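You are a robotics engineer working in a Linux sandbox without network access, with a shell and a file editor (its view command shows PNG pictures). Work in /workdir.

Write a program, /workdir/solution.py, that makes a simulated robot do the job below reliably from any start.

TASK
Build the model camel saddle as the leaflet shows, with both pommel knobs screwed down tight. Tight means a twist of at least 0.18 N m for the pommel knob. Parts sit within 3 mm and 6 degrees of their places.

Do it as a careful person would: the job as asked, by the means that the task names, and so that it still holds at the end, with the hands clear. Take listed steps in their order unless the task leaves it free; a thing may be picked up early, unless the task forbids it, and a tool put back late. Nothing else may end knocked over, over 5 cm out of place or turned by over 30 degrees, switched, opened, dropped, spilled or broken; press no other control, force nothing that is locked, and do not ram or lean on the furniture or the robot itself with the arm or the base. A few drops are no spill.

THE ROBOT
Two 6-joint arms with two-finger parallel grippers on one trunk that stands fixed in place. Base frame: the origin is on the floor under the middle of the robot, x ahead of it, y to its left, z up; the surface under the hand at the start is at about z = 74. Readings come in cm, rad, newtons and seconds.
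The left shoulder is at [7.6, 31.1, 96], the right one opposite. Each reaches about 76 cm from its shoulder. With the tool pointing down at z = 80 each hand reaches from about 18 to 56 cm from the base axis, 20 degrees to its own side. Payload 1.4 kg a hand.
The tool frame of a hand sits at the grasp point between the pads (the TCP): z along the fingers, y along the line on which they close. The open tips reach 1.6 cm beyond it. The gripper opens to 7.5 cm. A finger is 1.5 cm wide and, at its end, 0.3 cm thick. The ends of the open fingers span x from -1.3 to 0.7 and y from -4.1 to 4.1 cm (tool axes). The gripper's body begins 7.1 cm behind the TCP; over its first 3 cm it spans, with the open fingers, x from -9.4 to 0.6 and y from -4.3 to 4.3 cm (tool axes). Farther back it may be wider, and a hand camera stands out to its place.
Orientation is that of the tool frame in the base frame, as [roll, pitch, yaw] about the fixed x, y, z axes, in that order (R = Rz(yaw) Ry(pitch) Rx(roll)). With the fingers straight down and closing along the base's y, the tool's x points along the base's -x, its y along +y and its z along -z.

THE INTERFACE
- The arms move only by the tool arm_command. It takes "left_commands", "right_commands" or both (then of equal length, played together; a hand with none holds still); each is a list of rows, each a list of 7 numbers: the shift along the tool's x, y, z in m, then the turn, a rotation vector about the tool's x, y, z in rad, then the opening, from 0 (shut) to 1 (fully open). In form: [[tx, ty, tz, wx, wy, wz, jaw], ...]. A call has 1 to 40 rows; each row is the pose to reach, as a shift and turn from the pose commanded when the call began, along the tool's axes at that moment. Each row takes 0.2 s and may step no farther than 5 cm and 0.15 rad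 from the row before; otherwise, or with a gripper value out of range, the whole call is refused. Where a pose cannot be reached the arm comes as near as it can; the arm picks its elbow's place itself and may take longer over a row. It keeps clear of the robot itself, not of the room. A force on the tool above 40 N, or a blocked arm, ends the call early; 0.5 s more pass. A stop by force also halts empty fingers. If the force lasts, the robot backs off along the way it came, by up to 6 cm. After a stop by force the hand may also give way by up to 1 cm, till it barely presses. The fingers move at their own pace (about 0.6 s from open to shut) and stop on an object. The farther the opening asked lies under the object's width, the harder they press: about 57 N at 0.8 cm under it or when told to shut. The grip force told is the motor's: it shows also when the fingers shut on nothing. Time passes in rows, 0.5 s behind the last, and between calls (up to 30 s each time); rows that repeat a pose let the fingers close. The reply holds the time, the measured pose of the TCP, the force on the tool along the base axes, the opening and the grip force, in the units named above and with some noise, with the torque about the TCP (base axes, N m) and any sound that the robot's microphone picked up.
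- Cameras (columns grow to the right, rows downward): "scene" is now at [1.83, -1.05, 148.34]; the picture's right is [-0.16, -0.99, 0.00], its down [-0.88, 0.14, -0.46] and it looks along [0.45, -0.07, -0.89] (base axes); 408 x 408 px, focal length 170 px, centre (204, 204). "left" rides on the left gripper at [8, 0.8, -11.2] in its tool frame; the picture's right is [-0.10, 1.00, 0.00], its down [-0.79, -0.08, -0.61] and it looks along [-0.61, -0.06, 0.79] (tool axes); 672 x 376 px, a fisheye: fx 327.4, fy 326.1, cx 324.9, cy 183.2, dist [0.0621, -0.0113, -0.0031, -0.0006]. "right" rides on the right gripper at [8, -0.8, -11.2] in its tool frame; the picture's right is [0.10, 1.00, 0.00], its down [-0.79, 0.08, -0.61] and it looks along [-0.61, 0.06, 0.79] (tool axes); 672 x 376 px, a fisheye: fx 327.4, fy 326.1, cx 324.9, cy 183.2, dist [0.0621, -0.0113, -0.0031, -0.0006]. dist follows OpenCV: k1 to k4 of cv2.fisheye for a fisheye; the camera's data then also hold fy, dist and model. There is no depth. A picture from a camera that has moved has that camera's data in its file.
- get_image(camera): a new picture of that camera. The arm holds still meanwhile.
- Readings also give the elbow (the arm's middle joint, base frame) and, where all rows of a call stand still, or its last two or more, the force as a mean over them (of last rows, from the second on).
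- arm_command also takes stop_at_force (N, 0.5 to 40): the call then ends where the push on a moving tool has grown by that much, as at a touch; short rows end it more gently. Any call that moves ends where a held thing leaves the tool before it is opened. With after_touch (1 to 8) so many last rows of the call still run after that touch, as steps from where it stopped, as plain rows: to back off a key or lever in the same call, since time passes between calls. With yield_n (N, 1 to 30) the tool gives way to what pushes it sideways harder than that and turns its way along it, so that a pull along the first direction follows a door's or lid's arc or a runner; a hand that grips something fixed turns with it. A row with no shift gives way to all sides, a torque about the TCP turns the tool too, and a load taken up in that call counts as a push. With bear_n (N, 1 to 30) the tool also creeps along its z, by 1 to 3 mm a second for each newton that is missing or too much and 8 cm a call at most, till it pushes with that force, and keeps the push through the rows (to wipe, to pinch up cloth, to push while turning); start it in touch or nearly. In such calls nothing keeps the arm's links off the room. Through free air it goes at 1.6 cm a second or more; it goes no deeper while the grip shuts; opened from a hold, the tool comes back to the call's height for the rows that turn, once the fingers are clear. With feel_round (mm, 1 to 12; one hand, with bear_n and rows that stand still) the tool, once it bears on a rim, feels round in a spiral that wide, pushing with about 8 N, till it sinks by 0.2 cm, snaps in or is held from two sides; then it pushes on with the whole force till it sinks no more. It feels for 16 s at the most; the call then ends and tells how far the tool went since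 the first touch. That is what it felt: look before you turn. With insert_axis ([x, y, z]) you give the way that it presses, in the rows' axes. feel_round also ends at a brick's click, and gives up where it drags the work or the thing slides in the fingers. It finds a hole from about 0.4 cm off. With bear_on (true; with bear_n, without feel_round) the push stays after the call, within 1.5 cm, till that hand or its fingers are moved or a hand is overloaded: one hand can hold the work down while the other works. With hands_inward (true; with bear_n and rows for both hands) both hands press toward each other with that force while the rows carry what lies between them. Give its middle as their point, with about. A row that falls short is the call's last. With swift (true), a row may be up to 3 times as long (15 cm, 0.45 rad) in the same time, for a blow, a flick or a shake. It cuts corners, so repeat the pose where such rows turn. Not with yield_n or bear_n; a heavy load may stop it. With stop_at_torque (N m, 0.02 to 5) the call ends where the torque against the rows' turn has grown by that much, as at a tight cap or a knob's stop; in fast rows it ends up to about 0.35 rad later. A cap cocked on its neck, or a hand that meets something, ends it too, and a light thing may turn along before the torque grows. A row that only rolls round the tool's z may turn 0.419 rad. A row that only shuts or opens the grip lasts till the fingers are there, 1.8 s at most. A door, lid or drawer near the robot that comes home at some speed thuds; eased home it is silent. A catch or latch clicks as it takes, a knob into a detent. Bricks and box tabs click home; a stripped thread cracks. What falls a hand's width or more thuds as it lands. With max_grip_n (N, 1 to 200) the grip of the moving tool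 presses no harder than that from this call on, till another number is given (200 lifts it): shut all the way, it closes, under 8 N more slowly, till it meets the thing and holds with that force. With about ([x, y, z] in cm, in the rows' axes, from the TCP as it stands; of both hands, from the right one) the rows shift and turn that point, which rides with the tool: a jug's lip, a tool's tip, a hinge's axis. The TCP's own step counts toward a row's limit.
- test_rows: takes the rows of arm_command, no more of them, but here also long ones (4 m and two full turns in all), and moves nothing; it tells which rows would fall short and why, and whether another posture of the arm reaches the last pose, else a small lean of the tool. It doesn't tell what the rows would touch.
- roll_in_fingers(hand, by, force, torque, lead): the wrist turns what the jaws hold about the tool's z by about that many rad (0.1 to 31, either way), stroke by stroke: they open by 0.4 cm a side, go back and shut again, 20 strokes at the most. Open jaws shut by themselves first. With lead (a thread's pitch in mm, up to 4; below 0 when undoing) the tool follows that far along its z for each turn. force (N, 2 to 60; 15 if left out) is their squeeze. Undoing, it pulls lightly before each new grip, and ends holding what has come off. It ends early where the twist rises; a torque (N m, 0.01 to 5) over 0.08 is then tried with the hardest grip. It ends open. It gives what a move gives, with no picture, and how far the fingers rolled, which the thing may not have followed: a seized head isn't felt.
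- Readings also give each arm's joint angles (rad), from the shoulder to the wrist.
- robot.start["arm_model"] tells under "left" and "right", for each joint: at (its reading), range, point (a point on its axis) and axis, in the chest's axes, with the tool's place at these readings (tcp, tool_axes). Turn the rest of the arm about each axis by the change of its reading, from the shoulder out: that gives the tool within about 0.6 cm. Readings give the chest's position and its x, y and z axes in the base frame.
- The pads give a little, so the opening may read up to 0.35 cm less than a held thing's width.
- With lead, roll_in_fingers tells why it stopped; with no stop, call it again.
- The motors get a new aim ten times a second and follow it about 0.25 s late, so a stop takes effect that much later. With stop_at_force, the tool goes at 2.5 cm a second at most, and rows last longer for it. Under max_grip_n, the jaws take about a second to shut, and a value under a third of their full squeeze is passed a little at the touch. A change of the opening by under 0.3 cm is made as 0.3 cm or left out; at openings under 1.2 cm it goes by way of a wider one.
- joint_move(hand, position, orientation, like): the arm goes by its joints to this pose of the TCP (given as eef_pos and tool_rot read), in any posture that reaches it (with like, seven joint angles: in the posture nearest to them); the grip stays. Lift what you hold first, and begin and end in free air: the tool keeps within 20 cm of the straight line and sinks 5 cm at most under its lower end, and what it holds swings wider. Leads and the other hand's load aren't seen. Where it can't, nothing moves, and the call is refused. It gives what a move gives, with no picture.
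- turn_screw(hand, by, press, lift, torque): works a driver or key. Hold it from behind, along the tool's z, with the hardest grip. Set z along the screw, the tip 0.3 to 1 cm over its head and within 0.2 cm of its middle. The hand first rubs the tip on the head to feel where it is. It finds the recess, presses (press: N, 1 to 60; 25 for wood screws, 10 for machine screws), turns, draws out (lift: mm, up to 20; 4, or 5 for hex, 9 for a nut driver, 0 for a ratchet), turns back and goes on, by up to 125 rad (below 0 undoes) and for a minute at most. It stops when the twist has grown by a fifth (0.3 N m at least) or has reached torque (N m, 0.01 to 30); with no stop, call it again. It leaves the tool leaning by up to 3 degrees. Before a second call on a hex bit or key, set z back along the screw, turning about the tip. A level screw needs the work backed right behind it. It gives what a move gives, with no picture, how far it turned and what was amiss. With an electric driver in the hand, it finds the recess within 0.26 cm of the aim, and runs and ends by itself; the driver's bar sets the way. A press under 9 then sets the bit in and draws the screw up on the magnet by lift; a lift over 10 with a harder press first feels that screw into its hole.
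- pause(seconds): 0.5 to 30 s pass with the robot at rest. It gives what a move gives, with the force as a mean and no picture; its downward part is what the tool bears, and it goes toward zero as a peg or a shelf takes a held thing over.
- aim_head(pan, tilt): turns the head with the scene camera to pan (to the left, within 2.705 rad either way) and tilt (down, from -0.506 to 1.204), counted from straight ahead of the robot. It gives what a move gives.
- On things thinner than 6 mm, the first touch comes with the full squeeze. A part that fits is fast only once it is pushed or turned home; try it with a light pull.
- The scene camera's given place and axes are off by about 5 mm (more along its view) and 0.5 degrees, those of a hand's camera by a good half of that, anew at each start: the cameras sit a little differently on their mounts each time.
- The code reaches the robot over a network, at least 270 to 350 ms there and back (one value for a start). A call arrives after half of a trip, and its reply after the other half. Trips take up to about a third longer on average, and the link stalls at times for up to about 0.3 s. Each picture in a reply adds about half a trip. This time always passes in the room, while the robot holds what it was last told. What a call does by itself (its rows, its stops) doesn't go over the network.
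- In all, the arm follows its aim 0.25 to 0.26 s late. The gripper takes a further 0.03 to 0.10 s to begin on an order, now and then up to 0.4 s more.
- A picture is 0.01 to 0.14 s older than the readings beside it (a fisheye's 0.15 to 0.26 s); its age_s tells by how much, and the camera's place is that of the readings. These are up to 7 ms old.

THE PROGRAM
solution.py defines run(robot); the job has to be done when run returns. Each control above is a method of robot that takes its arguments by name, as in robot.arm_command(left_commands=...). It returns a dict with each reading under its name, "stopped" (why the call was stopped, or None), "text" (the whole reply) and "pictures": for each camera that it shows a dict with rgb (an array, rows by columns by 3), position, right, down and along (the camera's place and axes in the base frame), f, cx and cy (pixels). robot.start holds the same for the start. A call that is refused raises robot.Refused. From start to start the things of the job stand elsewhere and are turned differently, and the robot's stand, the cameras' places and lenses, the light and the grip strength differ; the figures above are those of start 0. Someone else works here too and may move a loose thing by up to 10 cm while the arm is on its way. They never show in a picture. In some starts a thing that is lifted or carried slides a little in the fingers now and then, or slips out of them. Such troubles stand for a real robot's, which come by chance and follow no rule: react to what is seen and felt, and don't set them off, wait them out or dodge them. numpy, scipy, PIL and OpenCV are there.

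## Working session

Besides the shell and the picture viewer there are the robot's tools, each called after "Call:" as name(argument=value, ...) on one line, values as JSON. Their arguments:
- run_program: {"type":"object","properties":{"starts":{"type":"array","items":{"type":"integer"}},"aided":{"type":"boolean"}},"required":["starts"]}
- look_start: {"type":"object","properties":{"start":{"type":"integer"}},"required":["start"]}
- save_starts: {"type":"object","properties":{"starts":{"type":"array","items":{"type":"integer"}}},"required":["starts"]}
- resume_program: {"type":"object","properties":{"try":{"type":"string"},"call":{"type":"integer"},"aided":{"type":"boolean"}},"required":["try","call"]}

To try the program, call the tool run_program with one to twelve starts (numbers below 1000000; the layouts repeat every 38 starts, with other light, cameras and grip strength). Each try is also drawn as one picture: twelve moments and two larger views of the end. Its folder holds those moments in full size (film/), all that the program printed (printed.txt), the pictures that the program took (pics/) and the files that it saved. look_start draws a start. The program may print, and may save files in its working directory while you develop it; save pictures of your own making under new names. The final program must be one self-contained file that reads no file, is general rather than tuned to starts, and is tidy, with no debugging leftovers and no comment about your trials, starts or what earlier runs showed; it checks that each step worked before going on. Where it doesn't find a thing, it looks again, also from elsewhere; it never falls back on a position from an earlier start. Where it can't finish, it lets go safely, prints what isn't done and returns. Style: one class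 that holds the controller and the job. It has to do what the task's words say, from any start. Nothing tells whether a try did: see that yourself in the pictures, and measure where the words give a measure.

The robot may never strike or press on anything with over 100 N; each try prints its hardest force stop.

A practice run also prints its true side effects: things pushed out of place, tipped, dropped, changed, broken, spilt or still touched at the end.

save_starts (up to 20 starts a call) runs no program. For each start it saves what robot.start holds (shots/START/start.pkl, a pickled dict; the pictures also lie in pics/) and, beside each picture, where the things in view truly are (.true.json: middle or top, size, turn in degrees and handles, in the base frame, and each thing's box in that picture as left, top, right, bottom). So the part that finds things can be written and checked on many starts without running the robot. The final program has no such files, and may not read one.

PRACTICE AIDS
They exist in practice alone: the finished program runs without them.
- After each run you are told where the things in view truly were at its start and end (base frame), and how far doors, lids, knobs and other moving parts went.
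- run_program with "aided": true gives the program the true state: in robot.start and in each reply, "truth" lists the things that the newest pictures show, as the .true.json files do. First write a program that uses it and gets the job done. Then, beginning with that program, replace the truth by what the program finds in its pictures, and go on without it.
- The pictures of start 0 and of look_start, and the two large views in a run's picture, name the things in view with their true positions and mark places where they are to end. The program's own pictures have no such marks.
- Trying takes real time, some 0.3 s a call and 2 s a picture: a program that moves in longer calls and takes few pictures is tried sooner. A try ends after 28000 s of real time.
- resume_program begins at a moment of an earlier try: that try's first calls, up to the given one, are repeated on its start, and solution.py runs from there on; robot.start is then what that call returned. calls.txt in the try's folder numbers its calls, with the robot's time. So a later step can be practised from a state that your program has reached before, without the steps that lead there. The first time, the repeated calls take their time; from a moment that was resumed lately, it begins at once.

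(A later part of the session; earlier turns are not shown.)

```bash
cd /workdir && sed -n 1,460p src/7_job.py
```

```text
# ---------------------------------------------------------------- the job

# The tool's true pose differs from its reading by a shift and a turn in the axes before the last joint.
# Their sigmas: for a constant, for a slope along each joint and for a part that holds only nearby.
USUAL_JOINTS = np.array([0, 0.5, 1.6, 1.0, 0, 0])
ERROR_SIGMA = np.ravel([[0.35, 0.35, 0.55] + [rad(2.2)] * 3, [0.35, 0.7, 0.35] + [rad(0.7)] * 3]
                       + [[0.35] * 3 + [rad(0.7)] * 3] * 4
                       + [[0.15] * 3 + [rad(0.7)] * 3, [0.12] * 3 + [rad(0.25)] * 3])
BACKLASH = np.array([0.08] * 3 + [rad(0.15)] * 3)
FRICTION = rad([0.08, 0.42, 0.22, 0.32, 0.12, 0.12])
MOST_SAG = rad([0.8, 2.0, 1.7, 1.7, 1.2, 1.0])
PARKED = np.array([1.2, 0, 1.7, 1.2, 0, 0])
MIN_SLACK = 0.06
MIN_ROOM = 0.15
PICK_RISE = 3.2
GENTLE, FIRM = 8, 200
THREAD, LEAD, TIGHT, HOLD_DOWN = 0.62, 0.1, 0.26, 12
TRIES = [(0.25 * i, 0.2 * j, 0) for i, j in ((0, 0), (0, 0), (1, 0), (-1, 0), (0, 1), (0, -1),
                                             (1, 1), (-1, -1), (1, -1), (-1, 1), (2, 0), (-2, 0))]
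ASTRAY, SIGHT = 14.0, 52.0
MOST_TROUBLES, MOST_STRAIN = 10, 3
DETOUR, HOPELESS = 2.2, 30.0
NO_PLAN = Record(cost=np.inf)
FOOTPRINT = box([0, 0, 10], [25, 15.2, 20])


def cost_of(option):
    return option.cost


def cheapest(plans):
    return min(plans, key=cost_of, default=NO_PLAN)


def falls_of(thing):
    """The ways in which a thing may lie that has slipped out or has been lost more than once."""
    return thing.kind.falls if thing.searches > 2 and not thing.base else []


def play_of(thing):
    """How a thing may be shifted and turned from its believed pose: in its seat, on the table, or as it has fallen."""
    if thing.base:
        return freedom(0.04, 0.04, 0, 0, 0, 0.004)
    if thing.kind in FLAT and falls_of(thing):
        return freedom(1, 1, 1, 0.08, 0.08, 0.08) * thing.doubt
    level = freedom(1, 1, 0, 0, 0, 0.3 if thing.kind.round else 1 / 12)
    return adjoint(pose(R=thing.T[:3, :3].T)) @ level * thing.doubt


def regrip_cost(sort):
    """Lattices and arches stand on the table only on their narrow tenons."""
    return DETOUR * (3 if sort in FLAT else 1)


def apart(sites, site):
    """How far the frame's ends are, at most, from where they would be on another site."""
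    return norm((sites - site)[..., :2, 3], axis=-1) + 12 * np.abs(sites[..., :2, 0] @ site[:2, 1])


class SaddleBuilder:
    """Moves the arms by what the cameras show and builds the saddle step by step."""

    def __init__(self, robot):
        self.robot = robot
        self.random = np.random.default_rng(0)
        self.arms = [Record(name=name, side=side, jaw=1.0, load=None, hold=None, setbacks=0, calibrated=False,
                            errors=0 * ERROR_SIGMA, spread=np.diag(ERROR_SIGMA ** 2), seen_at=USUAL_JOINTS,
                            sag=np.zeros(6), lens=make_view(robot.start["pictures"][name]))
                     for name, side in (("left", 1), ("right", -1))]
        self.note(robot.start)
        for arm in self.arms:
            arm.aim, arm.mount = arm.read, inv(arm.read) @ arm.lens.T
        self.table = self.site = None
        self.troubles = self.strain = 0
        self.things = []
        self.add(LEAFLET)
        self.frame = self.add(FRAME)
        for sort, content, places in RACKS:
            rack = self.add(sort)
            for local in places:
                self.add(content, rack, local)
        for sort in (SEAT, KNOB, KNOB, COLLAR, COLLAR):
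            self.add(sort)

    # ------------------------------------------------------------ readings and plain moves

    def note(self, reply):
        for arm in self.arms:
            R = Rotation.from_euler("xyz", reply[arm.name + "_tool_rot"]).as_matrix()
            arm.read = pose(reply[arm.name + "_eef_pos"], R)
            arm.width = reply[arm.name + "_width"]
        return reply

    def error_terms(self, arm, joints):
        nearness = np.exp(-(norm(joints - arm.seen_at, axis=-1, keepdims=True) / 0.6) ** 2)
        return np.concatenate([np.ones_like(nearness), joints - USUAL_JOINTS, nearness], -1)

    def error_at(self, arm, read):
        """The true pose of the tool in the axes of its reading, for one or many readings."""
        joints = joints_of(arm.side, read)
        error = self.error_terms(arm, joints) @ arm.errors.reshape(-1, 6)
        roll = poses_of(0, joints[..., 5:] * UP)
        return roll @ poses_of(error[..., :3], error[..., 3:]) @ np.swapaxes(roll, -1, -2)

    def tool(self, arm):
        return arm.read @ self.error_at(arm, arm.read)

    def as_read(self, arm, T, rounds=3):
        """What the readings tell when the tool truly is at T."""
        read = T
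        for _ in range(rounds):
            read = T @ inv(self.error_at(arm, read))
        return read

    def joints(self, arm, T=None, rounds=3):
        """The joints' readings now, or with the tool at T."""
        return joints_of(arm.side, arm.read if T is None else self.as_read(arm, T, rounds))

    def send(self, arm, path, touch=False, **options):
        """Plays a path of joint readings. The command leads each joint by its sag and by its friction."""
        start = self.joints(arm)
        lead, commands = joints_of(arm.side, arm.aim) - start, []
        for before, joints in zip([start, start, *path], [start, *path]):
            lead = np.clip(lead + 4 * (joints - before), arm.sag - FRICTION, arm.sag + FRICTION)
            commands.append(tool_of(arm.side, joints + lead))
        for first in range(0, len(commands), 20):
            chunk = commands[first:first + 20]
            rows = [[*(untwist(inv(arm.aim) @ T) * [0.01, 0.01, 0.01, 1, 1, 1]), arm.jaw] for T in chunk]
            reply = self.note(self.robot.arm_command(**{arm.name + "_commands": rows}, **options))
            arm.aim = chunk[-1]
            if reply["stopped"] or "out of reach" in reply["text"]:
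                arm.aim, arm.sag = arm.read, np.zeros(6)
                raise RuntimeError(f"the arm was stopped: {reply['stopped'] or 'a pose is out of reach'}")
        if not touch:
            lead += path[-1] - self.joints(arm)
            arm.sag = np.clip(np.clip(arm.sag, lead - FRICTION, lead + FRICTION), -MOST_SAG, MOST_SAG)
        return reply

    def glide(self, arm, T, step=1.5, touch=False):
        """One straight move of the tool to T, with time to settle."""
        goal = self.as_read(arm, T)
        distance, angle = gap(arm.read, goal)
        count = int(max(distance / step, angle / 0.09)) + 1
        poses = np.array([between(arm.read, goal, min(i / count, 1)) for i in range(1, count + 4)])
        return self.send(arm, joints_of(arm.side, poses), touch)

    def move(self, arm, T, step=1.5):
        """A straight move through free air, repeated where it falls short."""
        for _ in range(3):
            self.glide(arm, T, step)
            distance, angle = gap(self.tool(arm), T)
            if not 0.6 < distance + 6 * angle < 3:
                break
        if distance + 6 * angle > 1.2:
            raise RuntimeError("the hand does not get to its place")

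    def set_jaw(self, arm, width, squeeze=FIRM):
        arm.jaw = float(np.clip(width / FULL_OPENING, 0, 1))
        self.send(arm, [self.joints(arm)] * (2 if squeeze == FIRM else 8), touch=True, max_grip_n=squeeze)

    # ------------------------------------------------------------ what is where

    def add(self, sort, base=None, local=np.eye(4)):
        """A thing that is yet to be found. `lost` tells how far from its last place a thing may be."""
        self.things.append(Record(tag=object(), kind=sort, T=raised(local, -999), base=base, local=local, doubt=1.0,
                                  lost=0.0 if base else np.inf, searches=0, misses=0, home=None, tight=False))
        return self.things[-1]

    def group(self, thing):
        """The thing and all that it carries."""
        return [thing] + [part for other in self.things if other.base is thing for part in self.group(other)]

    def root(self, thing):
        return self.root(thing.base) if thing.base else thing

    def standing(self):
        """The things that stand on the table."""
        held = [arm.load for arm in self.arms]
        return [thing for thing in self.things
                if not (thing.base or thing.lost or thing in held or thing.kind is LEAFLET)]

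    def shift(self, thing, T):
        motion = T @ inv(thing.T)
        for member in self.group(thing):
            member.T = motion @ member.T

    def note_fall(self, thing):
        """A thing that has fallen is looked for on the table round the place under it."""
        thing.T = pose([*thing.T[:2, 3], TABLE], rz(heading(thing.T)))
        thing.base, thing.lost = None, ASTRAY
        thing.searches += 2

    def follow_loads(self):
        for arm in self.arms:
            if arm.load:
                self.shift(arm.load, self.tool(arm) @ arm.hold)

    def bodies(self, without=()):
        """The (shape, pose) of the things whose place is known."""
        self.follow_loads()
        return [(BEAM_SHADE, np.eye(4))] + [(thing.kind.form, thing.T) for thing in self.things
                                            if not (thing in without or self.root(thing).lost)]

    def held(self, arm):
        """The (shape, pose in the tool's axes) of the load."""
        return [(arm.load.kind.form, arm.hold)] if arm.load else []

    def hand(self, arm):
        return hand_solids(arm.width if arm.load else max(arm.width, arm.jaw * FULL_OPENING), self.held(arm))

    def cloud(self, without=()):
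        """Points on all that is in the way; lost things count where they were last."""
        self.follow_loads()
        return np.vstack([BEAM.cloud] + [apply(thing.T, thing.kind.form.cloud)
                                         for thing in self.things if thing not in without])

    # ------------------------------------------------------------ looking

    def picture(self, camera):
        return make_view(self.robot.get_image(camera=camera)["pictures"][camera])

    def scene_view(self, pan, tilt):
        self.note(self.robot.aim_head(pan=pan, tilt=tilt))
        view = self.picture("scene")
        view.blind = hidden_by_robot(view, [(arm.side, self.joints(arm)) for arm in self.arms])
        view.arm = None
        return view

    def hand_view(self, arm):
        """A new picture from the hand, with the camera where the arm is believed to hold it."""
        view = self.picture(arm.name)
        joints = self.joints(arm)
        fade = np.r_[np.ones(len(ERROR_SIGMA) - 6), self.error_terms(arm, joints)[-1] * np.ones(6)]
        arm.errors = arm.errors * fade
        arm.spread = arm.spread * np.outer(fade, fade) + np.diag((1 - fade ** 2) * ERROR_SIGMA ** 2)
        arm.spread[-6:, -6:] += np.diag(BACKLASH ** 2)
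        arm.seen_at = joints
        view.T = self.tool(arm) @ arm.mount
        view.blind = hidden_by_hand(view, arm.mount, arm.width)
        view.arm, view.table = arm, self.table
        return view

    def camera_span(self, arm):
        """Six directions in which the arm's errors may lie: how they move the camera and change the errors."""
        terms = np.kron(self.error_terms(arm, arm.seen_at), np.eye(6))
        root = np.linalg.cholesky(terms @ arm.spread @ terms.T)
        return adjoint(inv(arm.mount) @ pose(R=rz(arm.seen_at[5]))) @ root, arm.spread @ terms.T @ inv(root).T

    def match(self, view, things, search=0.0, least=0.0):
        """Fits loose things, with what they carry, and the arm's errors to a hand picture.

        Notes for each whether it was seen: None where too little of it is in view.
        """
        arm = view.arm
        camera, gain = self.camera_span(arm)
        parts = [part for thing in things for part in self.group(thing)]
        blocks = [camera] + [play_of(part) for part in parts]
        ends = np.cumsum([block.shape[1] for block in blocks])
        camera, *spans = [np.pad(block, ((0, 0), (end - block.shape[1], ends[-1] - end)))
                          for block, end in zip(blocks, ends)]
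        for part, span in zip(parts, spans):
            span[5] *= not on_end(part.kind, part.T)
            if part.base and not part.kind.round:
                part.T = between(part.T, part.base.T @ part.local, 0.4)
            if part.base:
                span += adjoint(inv(part.T) @ part.base.T) @ spans[parts.index(part.base)]
        movers = [(part.kind.form, part.T, span) for part, span in zip(parts, spans)]
        others = self.bodies(parts)
        reaches = (12, 6, 3, 2) if search else (6, 3, 2)
        fits = [fit_edges(view, movers, camera, others, reaches)]
        if search and fits[0].amount > 8 and fits[0].worst < 0.6:
            main = int(np.argmax(np.trace(fits[0].amounts, axis1=1, axis2=2)))
            for motion in search_edges(view, [mover[:2] for mover in movers], main, search, (-0.07, 0.0, 0.07), others):
                start = state_for(view, movers[main], camera, motion)
                fits.append(fit_edges(view, movers, camera, others, reaches, start))
        fit = max(fits, key=lambda f: f.share + f.worst - f.cost / (f.amount + 50) - (f.amount < 0.5 * fits[0].amount))
        self.last_fit = fit
        for thing in things:
            own = [self.root(part) is thing for part in parts]
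            found = thing.found = tally(fit.hits[own], fit.amounts[own])
            thing.seen = None if found.amount < (8 if thing.kind.round else 40) else bool(
                found.share > 0.47 and found.worst > 0.38 and found.share + found.worst > least)
        good = [thing for thing in things if thing.seen]
        if good and any(thing.seen is False for thing in things):
            self.match(view, good, search)
        elif good:
            arm.errors = arm.errors + gain @ fit.state[:6]
            arm.spread = arm.spread - gain @ (np.eye(6) - fit.spread[:6, :6]) @ gain.T
            view.T = self.tool(arm) @ arm.mount
            for part, T in zip(parts, fit.poses):
                if self.root(part).seen:
                    part.T, part.doubt = T, 0.12
        for thing in things:
            if search and thing.kind is SEAT:
                self.count_diamonds(view, thing)

    def count_diamonds(self, view, seat):
        """The seat's pattern repeats, so a fit may have caught on the wrong diamond: tries the next on either side."""
        span, others = freedom(0.5, 0.5, 0, 0, 0, 0.04), self.bodies([seat])
        fits = [fit_one(view, SEAT.form, seat.T @ pose([i * DIAMOND, 0, 0]), span, others) for i in (0, -1, 1)]
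        best = max(fits, key=grade_of)
        if min(best.amount, fits[0].amount) > 40 and best.share > 0.55 and grade_of(best) > grade_of(fits[0]) + 0.15:
            seat.T, seat.doubt = best.poses[0], 0.5

    def look(self, arm, thing, search=0.0, strict=False):
        """Corrects the arm and the things in view by a picture, and makes sure that the thing is there.

        Unless the look is strict, a faint outline will do for that.
        """
        view = self.hand_view(arm)
        root = self.root(thing)
        self.match(view, self.standing(), search)
        if root.seen is False:
            faint, doubt, root.doubt = root.found, root.doubt, 1.0
            arm.spread[-6:, -6:] += strict * np.diag((5 * ERROR_SIGMA[-6:]) ** 2)
            self.match(view, [root], 2.5, faint.share + faint.worst + 0.25 * (not strict))
            if root.seen is False and (strict or faint.share < 0.28):
                root.lost = ASTRAY
                raise RuntimeError(f"the {root.kind.name} is not where it was")
            root.doubt = min(root.doubt, doubt)
        return view

    def measure_hold(self, view):
        """Measures how the load sits between the pads: as it was gripped or last found, or as it has slid since.

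        A far swing is believed only where much of the load shows. An arch may also have spun about its round post.
        """
        arm, sort = view.arm, view.arm.load.kind
        tool, others = self.tool(arm), self.bodies([arm.load])
        level = pose(R=ry(np.arctan2(tool[2, 0], tool[2, 2])))

        def fitted(hold, slide=0.05, sink=0.11, sway=0.025, start=(0,) * 6):
            turns = [0.004 + arm.lean / 30, sway * (not sort.round), 0.8 * sway if sort is ARCH else 0.006]
            span = adjoint(inv(hold) @ level) * [slide, 0.04, -sink, *turns]
            swing = np.multiply(start, abs(start[4]) > 2)
            movers = [(sort.form, tool @ hold @ twist(span @ swing), span)]
            fit = fit_edges(view, movers, 0 * span, others, (5, 3, 2), start - swing)
            fit.cost += norm(swing) * (2.5 if fit.amount > 45 else 25)
            return fit

        if arm.width < sort.width - 0.6:
            raise RuntimeError(f"the {sort.name} has slipped out")
        unmoved, fit = fitted(arm.gripped), fitted(arm.taken)
        if grade_of(unmoved) > max(grade_of(fit) - 0.05, 1.0):
            fit, arm.taken = unmoved, arm.gripped
        if grade_of(fit) < max(arm.grade - 0.15, 0.85):
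            poor = grade_of(fit) < max(arm.grade - 0.35, 0.85)
            sways = [0] if sort.round else 1.3 * np.arange(-4, 5) if poor else (0, -1.3, 1.3)
            spins = (-4.5, -3, -1.5, 1.5, 3, 4.5) if sort is ARCH else ()
            starts = chain(product((0, -1.3, 1.3), [0], (0, 0.8, 1.7, 2.7), [0], sways, [0]),
                           product([0], [0], (0, 0.8), [0], (0, -1.3, 1.3), spins))
            slid = max((fitted(arm.taken, 0.25, 0.6, 0.055, start) for start in starts), key=grade_of)
            if grade_of(slid) > grade_of(fit) + 0.15 + 3 / (fit.amount + 1):
                fit, arm.taken = slid, inv(tool) @ slid.poses[0]
        self.last_fit = fit
        if fit.share > 0.3:
            arm.hold, arm.grade = inv(tool) @ fit.poses[0], grade_of(fit)

    # ------------------------------------------------------------ finding

    def spot(self, view, thing, radius):
        """Looks for a thing in a picture, within the radius of its last place."""
        members = self.group(thing)
        spots = spots_on(self.table, 0.8 if thing.kind.round else 1.5)
        spots = spots[norm(spots - thing.T[:3, 3], axis=1) < radius]
        if thing.kind.round:
            spots = spots[in_picture(view, spots + 1.5 * UP, 1.7, SIGHT + 4)]
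        others = self.bodies([*members, thing.home])
        T, grade = find(view, [(part.kind, inv(thing.T) @ part.T) for part in members], spots, others)
        for rest in falls_of(thing):
            place, merit = find(view, [(thing.kind, rest)], spots, others)
            if merit > grade:
                T, grade = place @ rest, merit
        if grade and thing.kind.round:
            rival = KNOB if thing.kind is COLLAR else COLLAR
            nearby = table_grid(0.5, *(T[:2, 3:] + [-1.5, 1.6]))
            grade -= find(view, [(rival, np.eye(4))], nearby, others)[1]
        if grade > 0.1:
            self.shift(thing, T)
            if thing.kind is SEAT:
                self.count_diamonds(view, thing)
            thing.lost, thing.doubt = 0.0, 1.0

    def spot_seated(self, view, thing):
        """Looks for a part that may have fallen in its slots in the saddle and in its place in the rack."""
        span, others = freedom(0.1, 0.1, 0.1, 0.01, 0.01, 0.01), self.bodies([thing])
        for base, local in [(thing.home, thing.local)] + [(self.frame, slot) for slot in self.free_slots(thing.kind)]:
            if thing.lost and base and not base.lost:
                fit = fit_one(view, thing.kind.form, base.T @ local, span, others)
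                if fit.amount > (15 if thing.kind.round else 30) and fit.share > 0.55 and fit.worst > 0.45:
                    thing.T, thing.base, thing.local, thing.lost = base.T @ local, base, local, 0.0

    def check_rest(self, view, thing):
        """Makes sure from near by that a fallen part stands or lies as it seemed to from afar."""
        before = thing.T
        self.spot(view, thing, 4)
        if thing.T[:3, 2] @ before[:3, 2] < 0.96:
            raise RuntimeError(f"the {thing.kind.name} does not lie as it seemed to")
        thing.T = before

    def vantages(self, arm):
        """Free poses of the empty hand, high over the table, at random: (joints, the view from there)."""
        hand, cloud = self.hand(arm), self.cloud()
        arm.lens.blind = hidden_by_hand(arm.lens, arm.mount, 0)
        for swing, out, pitch, yaw in self.random.uniform([-1.1, 18, -0.25, -0.6], [0.5, 48, 0.6, 0.6], (150, 4)):
            R = rz(swing * arm.side)
            tool = pose(shoulder_of(arm.side) + R @ [out, 0, 1], R @ rz(yaw) @ ry(-pitch) @ DOWN)
            joints = self.joints(arm, tool)
            if slack(joints) > 0.1 and self.room(arm, joints, hand, cloud, 5)[1] >= 5:
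                yield joints, Record(**{**vars(arm.lens), "T": tool @ arm.mount, "table": self.table})

    def in_sight(self, view, points):
        """Which of the points the view shows well and from aslant, together with what is round them."""
        eye = view.T[:3, 3]
        seen = in_picture(view, points, 2.8, SIGHT) & (unit(eye - points)[:, 2] < 0.94)
        seen[seen] = first_hit(eye, points[seen], [(Record(solids=[form.hull]), T) for form, T in self.bodies()]) > 1
        return seen

    def overview(self, arms, points):
        """A picture from the hand that can see most of the points, or None if none can see any."""
        options = [(self.in_sight(view, points).sum(), arm, joints)
                   for arm in arms for joints, view in self.vantages(arm)]
        count, arm, joints = max(options, key=lambda option: option[0], default=(0, None, None))
        if not count:
            return None
        self.park(self.arms[arm.side > 0])
        self.set_jaw(arm, 0)
        self.travel(arm, joints)
        view = self.hand_view(arm)
        self.match(view, self.standing(), 6)
        return view

    def calibrate(self, arm):
        """Finds how the camera sits on the hand, by the fingers' outline against the table; then the arm's errors."""
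        outline = np.vstack([apply(inv(arm.mount) @ T, FINGER.P[FINGER.length > 0][::9]) for T in finger_poses(6)])

        def bare(view):
            points = apply(view.T, outline)
            return np.mean(over_table(view, points, 3) & np.isinf(first_hit(view.T[:3, 3], points, self.bodies())))

        self.park(self.arms[arm.side > 0])
        self.travel(arm, max(self.vantages(arm), key=lambda vantage: bare(vantage[1]))[0])
        mount, span = arm.mount, freedom(0.2, 0.2, 0.37, 0.004, 0.004, 0.004)
        for width, searches in ((FULL_OPENING, (12, 24, 40)), (4.5, (8,))):
            self.set_jaw(arm, width)
            view = self.picture(arm.name)
            view.T = mount
            fingers = [(FINGER, T, 0 * span) for T in finger_poses(arm.width)]
            fit = max((fit_edges(view, fingers, span, reaches=(reach, reach // 2, 4, 2)) for reach in searches),
                      key=grade_of)
            self.last_fit = fit
            if fit.worst < 0.45:
                raise RuntimeError("the fingers are not seen well")
            mount, span = fit.camera, span @ np.linalg.cholesky(fit.spread)
        arm.mount = mount
        marks = [apply(thing.T, ring(3, 8, sides=5)) for thing in self.standing() if not thing.kind.round]
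        if not (marks and self.overview([arm], np.vstack(marks)) and any(thing.seen for thing in self.standing())):
            raise RuntimeError("the hand's camera does not find the things that the head's has seen")
        arm.calibrated = True
```

```bash
cd /workdir && sed -n 635,880p src/7_job.py
```

```text
    def stand_for(self, arm, thing, goal):
        """Joint angles near the tool pose `goal` at which the hand is clear of all and sees the thing well."""
        hand, cloud = self.hand(arm), self.cloud([arm.load])
        marks = np.vstack([apply(part.T, part.kind.form.cloud) for part in self.group(self.root(thing))])
        marks = self.random.choice(marks, 150) + self.random.normal(0, 0.5, (150, 3))
        enough = 1.0 if self.root(thing).kind.round else 0.5
        arm.lens.blind = hidden_by_hand(arm.lens, arm.mount, arm.width)
        axes, stands = rz(heading(goal)), []
        for back, aside, up in product((-3, 0, 3, 6, 9), (-7, 0, 7), (0, 2, 4, 6)):
            tool = pose(axes @ [back, aside, up]) @ goal
            joints, camera = self.joints(arm, tool), tool @ arm.mount
            if slack(joints) > 0.03:
                screens = [(BEAM_SHADE, np.eye(4))] + [(form, tool @ T) for form, T in self.held(arm)]
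                shown = usable(arm.lens, project(arm.lens, apply(inv(camera), marks)))
                shown &= (first_hit(camera[:3, 3], marks, screens) > 1) & (unit(camera[:3, 3] - marks)[:, 2] < 0.975)
                merit = self.room(arm, joints, hand, cloud, 4)[1] + 2.5 * min(shown.mean() / enough, 1)
                stands.append((merit + 0.1 * up - 0.12 * abs(back - 3) - 0.07 * abs(aside), joints))
        if not stands:
            raise RuntimeError(f"the {thing.kind.name} is out of reach")
        return max(stands, key=lambda stand: stand[0])[1]

    def approach(self, arm, thing, goal):
        """Brings the hand to goal(), near the thing, after a look at it from a safe distance."""
        self.park(self.arms[arm.side > 0])
        self.travel(arm, self.stand_for(arm, thing, goal()))
        for other in self.standing():
            other.doubt = max(other.doubt, 0.3)
        view = self.look(arm, thing, 2.5, strict=True)
        seen = self.root(thing).seen
        for other in self.standing():
            if other.seen is False:
                self.spot(view, other, ASTRAY)
        if arm.load:
            self.measure_hold(view)
        if falls_of(thing):
            self.check_rest(view, thing)
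        self.travel(arm, self.joints(arm, goal()))
        return self.look(arm, thing, 1.5, strict=not seen)

    # ------------------------------------------------------------ handling

    def come_down(self, arm, thing, goal, heights, within, lever=0.0):
        """Goes down by steps over goal(), which follows the thing as it is seen.

        Joints that keep their direction lag steadily, so each step makes up for the miss of the last.
        At the end the point `lever` under the tool is within about the given distance of its line.
        Tells whether the way down was free.
        """
        for i, height in enumerate([*heights, *[heights[-1]] * 6]):
            self.glide(arm, raised(goal(), height), 0.5)
            if (self.tool(arm) - goal())[2, 3] > height + 0.8:
                return False
            view = self.look(arm, thing)
            if arm.load and i < len(heights):
                self.measure_hold(view)
            point = goal()[:3, 3] + (height - lever) * UP
            miss = apply(self.tool(arm) @ inv(raised(goal(), height)), point) - point
            more = i + 1 - len(heights)
            if more >= 0 and norm(miss * [1, 1, 0.4]) + 4 * gap(self.tool(arm), goal())[1] < within + 0.02 * more:
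                break
        return True

    def reach_round(self, arm, thing, take):
        """Brings the open fingers round a thing, with the tool at `take` in its axes."""
        self.set_jaw(arm, thing.kind.opening)
        self.approach(arm, thing, lambda: raised(thing.T @ take, PICK_RISE))
        if not self.come_down(arm, thing, lambda: thing.T @ take, (PICK_RISE - 0.7, 1.2, 0.4, 0), 0.15):
            raise RuntimeError(f"the fingers do not get down round the {thing.kind.name}")

    def shut_on(self, arm, thing, lean=0.0):
        """Fingers that lean to the thing press gently, so that they do not tip what it stands in."""
        self.set_jaw(arm, 0, GENTLE if lean else FIRM)
        if not -0.4 < arm.width - thing.kind.width < 0.4 + 2 * lean:
            thing.misses += 1
            if thing.base is self.frame and thing.misses > 1:
                self.note_fall(thing)
            elif thing is not arm.load:
                self.root(thing).lost = ASTRAY
            raise RuntimeError(f"the fingers missed the {thing.kind.name}")
        thing.misses = 0

    def pick(self, plan, slot=None, errand=None):
        """Lifts a thing, which is then to be fitted in the slot, or to be stood at the pose `errand`."""
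        arm, thing, lean = plan.arm, plan.thing, round(gap(plan.take, plan.hold)[1], 2)
        self.reach_round(arm, thing, plan.take)
        self.shut_on(arm, thing, lean)
        slip = untwist(inv(plan.take) @ inv(thing.T) @ self.tool(arm)) * [1, 0, 1, 0, 1, thing.kind is ARCH]
        thing.home = thing.base or thing.home
        arm.load, arm.slot, arm.errand, thing.base = thing, slot, errand, None
        arm.hold = arm.taken = arm.gripped = inv(plan.hold @ twist(slip))
        arm.grade, arm.lean, arm.setbacks = 1.6, lean, 0
        self.move(arm, raised(self.tool(arm), PICK_RISE), 0.7)
        if lean:
            self.shut_on(arm, thing)
        self.measure_hold(self.hand_view(arm))

    def let_go(self, arm, T, base=None, rise=PICK_RISE):
        """Leaves the load at the pose T, in its base or else on the table."""
        thing = arm.load
        self.shift(thing, T)
        arm.load, thing.base, thing.home, thing.doubt = None, base, None, 0.6
        self.set_jaw(arm, thing.kind.opening)
        self.move(arm, raised(self.tool(arm), rise))

    def set_down(self, arm, target):
        """Stands the load on the table."""
        thing = arm.load
        self.travel(arm, self.joints(arm, raised(target @ inv(arm.hold), 2.5)))
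        view = self.hand_view(arm)
        self.match(view, self.standing(), 1.5)
        self.measure_hold(view)
        if depth_in(thing.kind.form.hull, apply(inv(target), self.cloud([thing]))).max() > -0.8:
            arm.setbacks += 1
            raise RuntimeError(f"the place for the {thing.kind.name} is taken")
        self.move(arm, raised(target @ inv(arm.hold), 0.8))
        self.glide(arm, raised(target @ inv(arm.hold), -0.4), 0.25, touch=True)
        self.let_go(arm, target)
        self.look(arm, thing, 1.5)

    def insert(self, arm, base, local):
        """Fits the load at the pose `local` in the axes of `base`."""
        thing, sort, root = arm.load, arm.load.kind, self.root(base)
        aside = np.zeros(3)

        def goal():
            return base.T @ local @ pose(aside) @ inv(arm.hold)

        def lower(height, step):
            """Goes down and tells how high above its seat the load has stayed."""
            self.glide(arm, raised(goal(), height), step, touch=True)
            self.measure_hold(self.look(arm, base))
            return (self.tool(arm) @ arm.hold - base.T @ local)[2, 3]

        def enters():
            if sort is KNOB:
                self.glide(arm, raised(goal(), THREAD - 0.4), 0.15, touch=True)
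                return (self.tool(arm) - goal())[2, 3] < THREAD + 0.3 or self.thread_holds(arm, base)
            return lower(sort.entry - 1.3, 0.2) < sort.entry - 0.6 and any(lower(-0.6, 0.3) < 0.45 for _ in range(2))

        def sticks():
            """Rises for a new try. If the base comes along, the load is in it after all, and both are put back."""
            low = self.tool(arm)
            self.move(arm, raised(low, sort.rise + (goal() - low)[2, 3]), 0.7)
            self.match(self.hand_view(arm), [root], 1.5)
            stuck = root.seen is False and root.found.share < 0.22
            if stuck:
                self.glide(arm, raised(low, -0.5), 0.4, touch=True)
            return stuck

        if sort is KNOB:
            local = local @ pose(R=rz(self.widest_sweep(arm, goal())))
        heights = sort.entry + np.array([1.8, 1.1, 0.65, 0.3])
        for aside in TRIES:
            self.measure_hold(self.approach(arm, base, lambda: raised(goal(), sort.rise)))
            if self.come_down(arm, base, goal, heights, 0.13, inv(arm.hold)[2, 3]) and enters() or sticks():
                break
        else:
            arm.setbacks += 2
            raise RuntimeError(f"the {sort.name} does not go in")
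        if sort is KNOB:
            arm.load, thing.base, thing.T = None, self.frame, raised(base.T @ local, THREAD)
            return self.screw(arm, thing, inv(arm.hold))
        thing.local = local
        self.let_go(arm, base.T @ local, root, PICK_RISE + 1)
        self.check_seat(self.look(arm, base), thing)

    def check_seat(self, view, thing):
        """A part that stands proud of its seat counts as loose again, one that does not show there as fallen."""
        span = freedom(0.03, 0.03, 0.5, 0, 0, 0)
        fit = fit_one(view, thing.kind.form, thing.T, span, self.bodies([thing]), (12, 6, 3, 2))
        self.last_fit = fit
        if fit.share > 0.4 and (fit.poses[0] - thing.T)[2, 3] > 0.45:
            thing.T, thing.base = fit.poses[0], None
            raise RuntimeError(f"the {thing.kind.name} is not seated")
        if fit.share < 0.3 and fit.amount > 15:
            self.note_fall(thing)
            raise RuntimeError(f"the {thing.kind.name} is not in its place")

    def post_under(self, T):
        arches = [part for part in self.group(self.frame) if part.kind is ARCH]
        return min(arches, key=lambda arch: norm((arch.T - T)[:2, 3]))

    def reach_with_load(self, arm, target, rise):
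        """The load's pose for the best way to bring it, as it is held, to the target; None if there is no way."""
        sort = arm.load.kind
        cloud = self.cloud([arm.load])
        tools = target @ sort.turns @ inv(arm.taken)
        give = self.best_turn(arm, sort, tools, self.reach_cost(arm, tools, rise, 0.02), rise, cloud, least=0.0)[1]
        return None if give is None else target @ sort.turns[give]

    def deliver(self, arm):
        """Fits the load in its slot, or else in the other. Where that is not wanted or not possible, puts it away."""
        sort = arm.load.kind
        slots = [] if arm.errand is not None else sorted(self.free_slots(sort), key=lambda slot: slot is not arm.slot)
        if sort is KNOB:
            slots = [slot for slot in slots if self.sweeps(arm, self.frame.T @ slot @ UPRIGHT)[1].max() > 0.7]
        options = (self.reach_with_load(arm, self.frame.T @ slot, sort.rise) for slot in slots)
        target = next((target for target in options if target is not None), None)
        if target is None or arm.setbacks > 2:
            self.troubles += arm.errand is None
            return self.put_away(arm)
        base = self.post_under(target) if sort.round else self.frame
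        local = inv(base.T) @ target
        if sort.round:
            local = pose(local[2, 3] * UP, rz(heading(local)))
        self.insert(arm, base, local)

    def free_spots(self, thing, near, room=4.0):
        """Poses on the table with room round the thing, those nearest to a point first."""
        cloud, hull = self.cloud(self.group(thing)), thing.kind.form.hull
        if self.site is not None and thing is not self.frame:
            cloud = np.vstack([cloud, apply(self.site, FRAME.form.cloud)])
        spots = [pose(spot, rz(angle)) for spot in table_grid(4, (24, 54), (-44, 45))
                 for angle in ((0,) if thing.kind.round else rad([0, 45, 90, 135]))]
        for spot in sorted(spots, key=lambda T: norm(T[:3, 3] - near)):
            on_table = depth_in(self.table, apply(spot, hull.corners)).min() > 2
            if on_table and depth_in(hull, apply(inv(spot), cloud)).max() < -room:
                yield spot

    def put_away(self, arm):
        """Puts the load back in its rack, or stands it on the table: where its errand says, or else nearby."""
        thing = arm.load
        if thing.home and arm.errand is None:
            rack, local = thing.home, thing.local
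            target = self.reach_with_load(arm, rack.T @ local, PICK_RISE)
            return self.insert(arm, rack, local if target is None else inv(rack.T) @ target)
        wanted = [] if arm.errand is None or arm.setbacks > 1 else [arm.errand]
        near = (thing.T if arm.errand is None else arm.errand)[:3, 3]
        for spot in chain(wanted, self.free_spots(thing, near), self.free_spots(thing, near, 1.5)):
            target = self.reach_with_load(arm, spot, 2.5)
            if target is not None:
                return self.set_down(arm, target)
        raise RuntimeError(f"there is no room to put the {thing.kind.name} down")

    def lay_down(self, arm):
        """The last resort for a load: lowers it onto whatever is under it and lets go."""
        for _ in range(8):
            self.glide(arm, raised(self.tool(arm), min(0.3 - self.room_now(arm), 0)), 0.7, touch=True)
        self.let_go(arm, self.tool(arm) @ arm.hold)

    # ------------------------------------------------------------ screwing

    def sweeps(self, arm, T):
        """For turns of the tool from T about the upright through it: how far it could then go on clockwise."""
        turns = (0.5 - np.arange(64) * np.pi / 32) % (2 * np.pi) - 0.5
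        place = [*T[:2, 3], TABLE + KNOB_SEAT + UPRIGHT[2, 3]]
```

```bash
cd /workdir && sed -n 1125,1261p src/7_job.py
```

```text
        return best

    def find_no_way(self, thing):
        """Gives up a plan. The next ones may keep smaller margins; failing that, the thing is looked for anew."""
        if self.strain < MOST_STRAIN:
            self.strain += 1
        else:
            self.root(thing).lost = ASTRAY
        raise RuntimeError(f"no arm can bring the {thing.kind.name}")

    def stand_up(self, thing):
        """Picks up a round part that has fallen over: to stand it up, or else to lay it so that this can follow."""
        spots = list(islice(self.free_spots(thing, thing.T[:3, 3]), 0, None, 3))

        def upright(source):
            return cheapest(self.plan(thing, source, spot) for spot in spots)

        plan = upright(thing.T)
        if plan is NO_PLAN:
            rest = thing.kind.falls[int(thing.T[2, 2] < -0.9)]
            sides = [spot @ quarter @ rest for spot in spots for quarter in thing.kind.turns[::4]]
            plans = [plan for plan in (self.plan(thing, thing.T, side) for side in sides) if plan is not NO_PLAN]
            plans.sort(key=lambda plan: plan.cost + self.rough_cost(thing.kind, plan.target, np.array(spots)).min())
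            plan = min(plans[:8], key=lambda plan: plan.cost + upright(plan.target).cost, default=NO_PLAN)
        if plan is NO_PLAN:
            self.find_no_way(thing)
        self.pick(plan, errand=plan.target)

    def draw_out(self, seat):
        """Draws a seat that lies too near the robot to be gripped outward, with one finger in one of its holes."""
        tools, cloud = seat.T @ HOOKS, self.cloud([seat])
        options = [(*self.best_turn(arm, SEAT, tools, self.reach_cost(arm, tools, PICK_RISE), PICK_RISE, cloud), arm)
                   for arm in self.arms]
        _, index, arm = min(options, key=lambda option: option[0])
        if index is None:
            raise RuntimeError("no finger gets to the seat")
        self.reach_round(arm, seat, HOOKS[index])
        seat.lost = ASTRAY
        self.set_jaw(arm, 3)
        self.glide(arm, pose([3.5, 0, 0]) @ self.tool(arm), 0.3, touch=True)
        self.retreat(arm)

    def fetch(self, sort):
        """Picks up the next part, to fit it or to stand it on a handier spot first."""
        for thing in self.loose(sort):
            if sort.round and thing.T[2, 2] < 0.9:
                return self.stand_up(thing)
        way = self.best_way(sort)
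        if way.cost < way.plan.cost:
            plan = self.detour(way.thing, self.frame.T @ way.slot, way.plan.cost)
            if plan is not NO_PLAN:
                return self.pick(plan, errand=plan.target)
        if way.plan is NO_PLAN:
            self.find_no_way(way.thing)
        return self.pick(way.plan, slot=way.slot)

    def undone(self):
        """What is still to do, in the leaflet's order."""
        return ([f"fit the {sort.name}" for sort in STEPS for _ in self.free_slots(sort)]
                + ["tighten the knob" for part in self.group(self.frame) if part.kind is KNOB and not part.tight])

    def work(self):
        """Does whatever comes next."""
        if self.missing():
            return self.survey()
        for arm in self.arms:
            if arm.load:
                return self.deliver(arm)
        for seat in self.loose(SEAT):
            if seat.T[0, 3] < BEAM_FRONT + 8 and self.plan(seat, seat.T, seat.T) is NO_PLAN:
                return self.draw_out(seat)
        fitted = self.group(self.frame)[1:]
        for part in fitted:
            if part.kind is KNOB and not part.tight:
                return self.screw_on(part)
        if not fitted:
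            if self.site is None:
                self.choose_site()
            with self.in_thought():
                plans = self.moves_to_site()
            if NO_PLAN in plans:
                self.site = None
                raise RuntimeError("the frame cannot be brought to its site")
            if plans:
                return self.pick(plans[0], errand=plans[0].target)
        return self.fetch(next(sort for sort in STEPS if self.free_slots(sort)))

    def retreat(self, arm):
        """After a trouble: notes if the load has slipped out, lets go of all but a load, and rises clear."""
        thing = arm.load
        arm.setbacks += 1
        if thing and arm.width < thing.kind.width - 0.6:
            self.follow_loads()
            arm.load = None
            self.note_fall(thing)
        if not arm.load and arm.jaw == 0 and arm.width > 0.3:
            self.set_jaw(arm, arm.width + 2.4)
        for _ in range(4):
            goal = raised(self.tool(arm), 2.5)
            if self.room_now(arm) >= 5 or slack(self.joints(arm, goal)) < 0:
                break
            self.glide(arm, goal, 0.7)

    def attempt(self, action, *arguments):
        """Tells whether the action went well; if not, the arms draw back."""
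        try:
            action(*arguments)
            return True
        except (RuntimeError, self.robot.Refused) as trouble:
            print("trouble:", trouble)
            self.troubles += 1
        if action != self.retreat:
            self.note(self.robot.pause(seconds=1))
            for arm in self.arms:
                self.attempt(self.retreat, arm)
        return False

    def build(self):
        fewest = len(self.undone())
        for _ in range(120):
            if not self.undone() or self.troubles > MOST_TROUBLES:
                break
            self.attempt(self.work)
            if len(self.undone()) < fewest:
                fewest, self.troubles, self.strain = len(self.undone()), 0, 0
        for arm in self.arms:
            for action in (self.put_away, self.put_away, self.put_away, self.lay_down):
                if arm.load:
                    self.attempt(action, arm)
            for _ in range(3):
                self.attempt(self.park, arm)
        undone = ", ".join(self.undone())
        print("not done: " + undone if undone else "The saddle is built and both knobs are tight.")


def run(robot):
    SaddleBuilder(robot).build()
```

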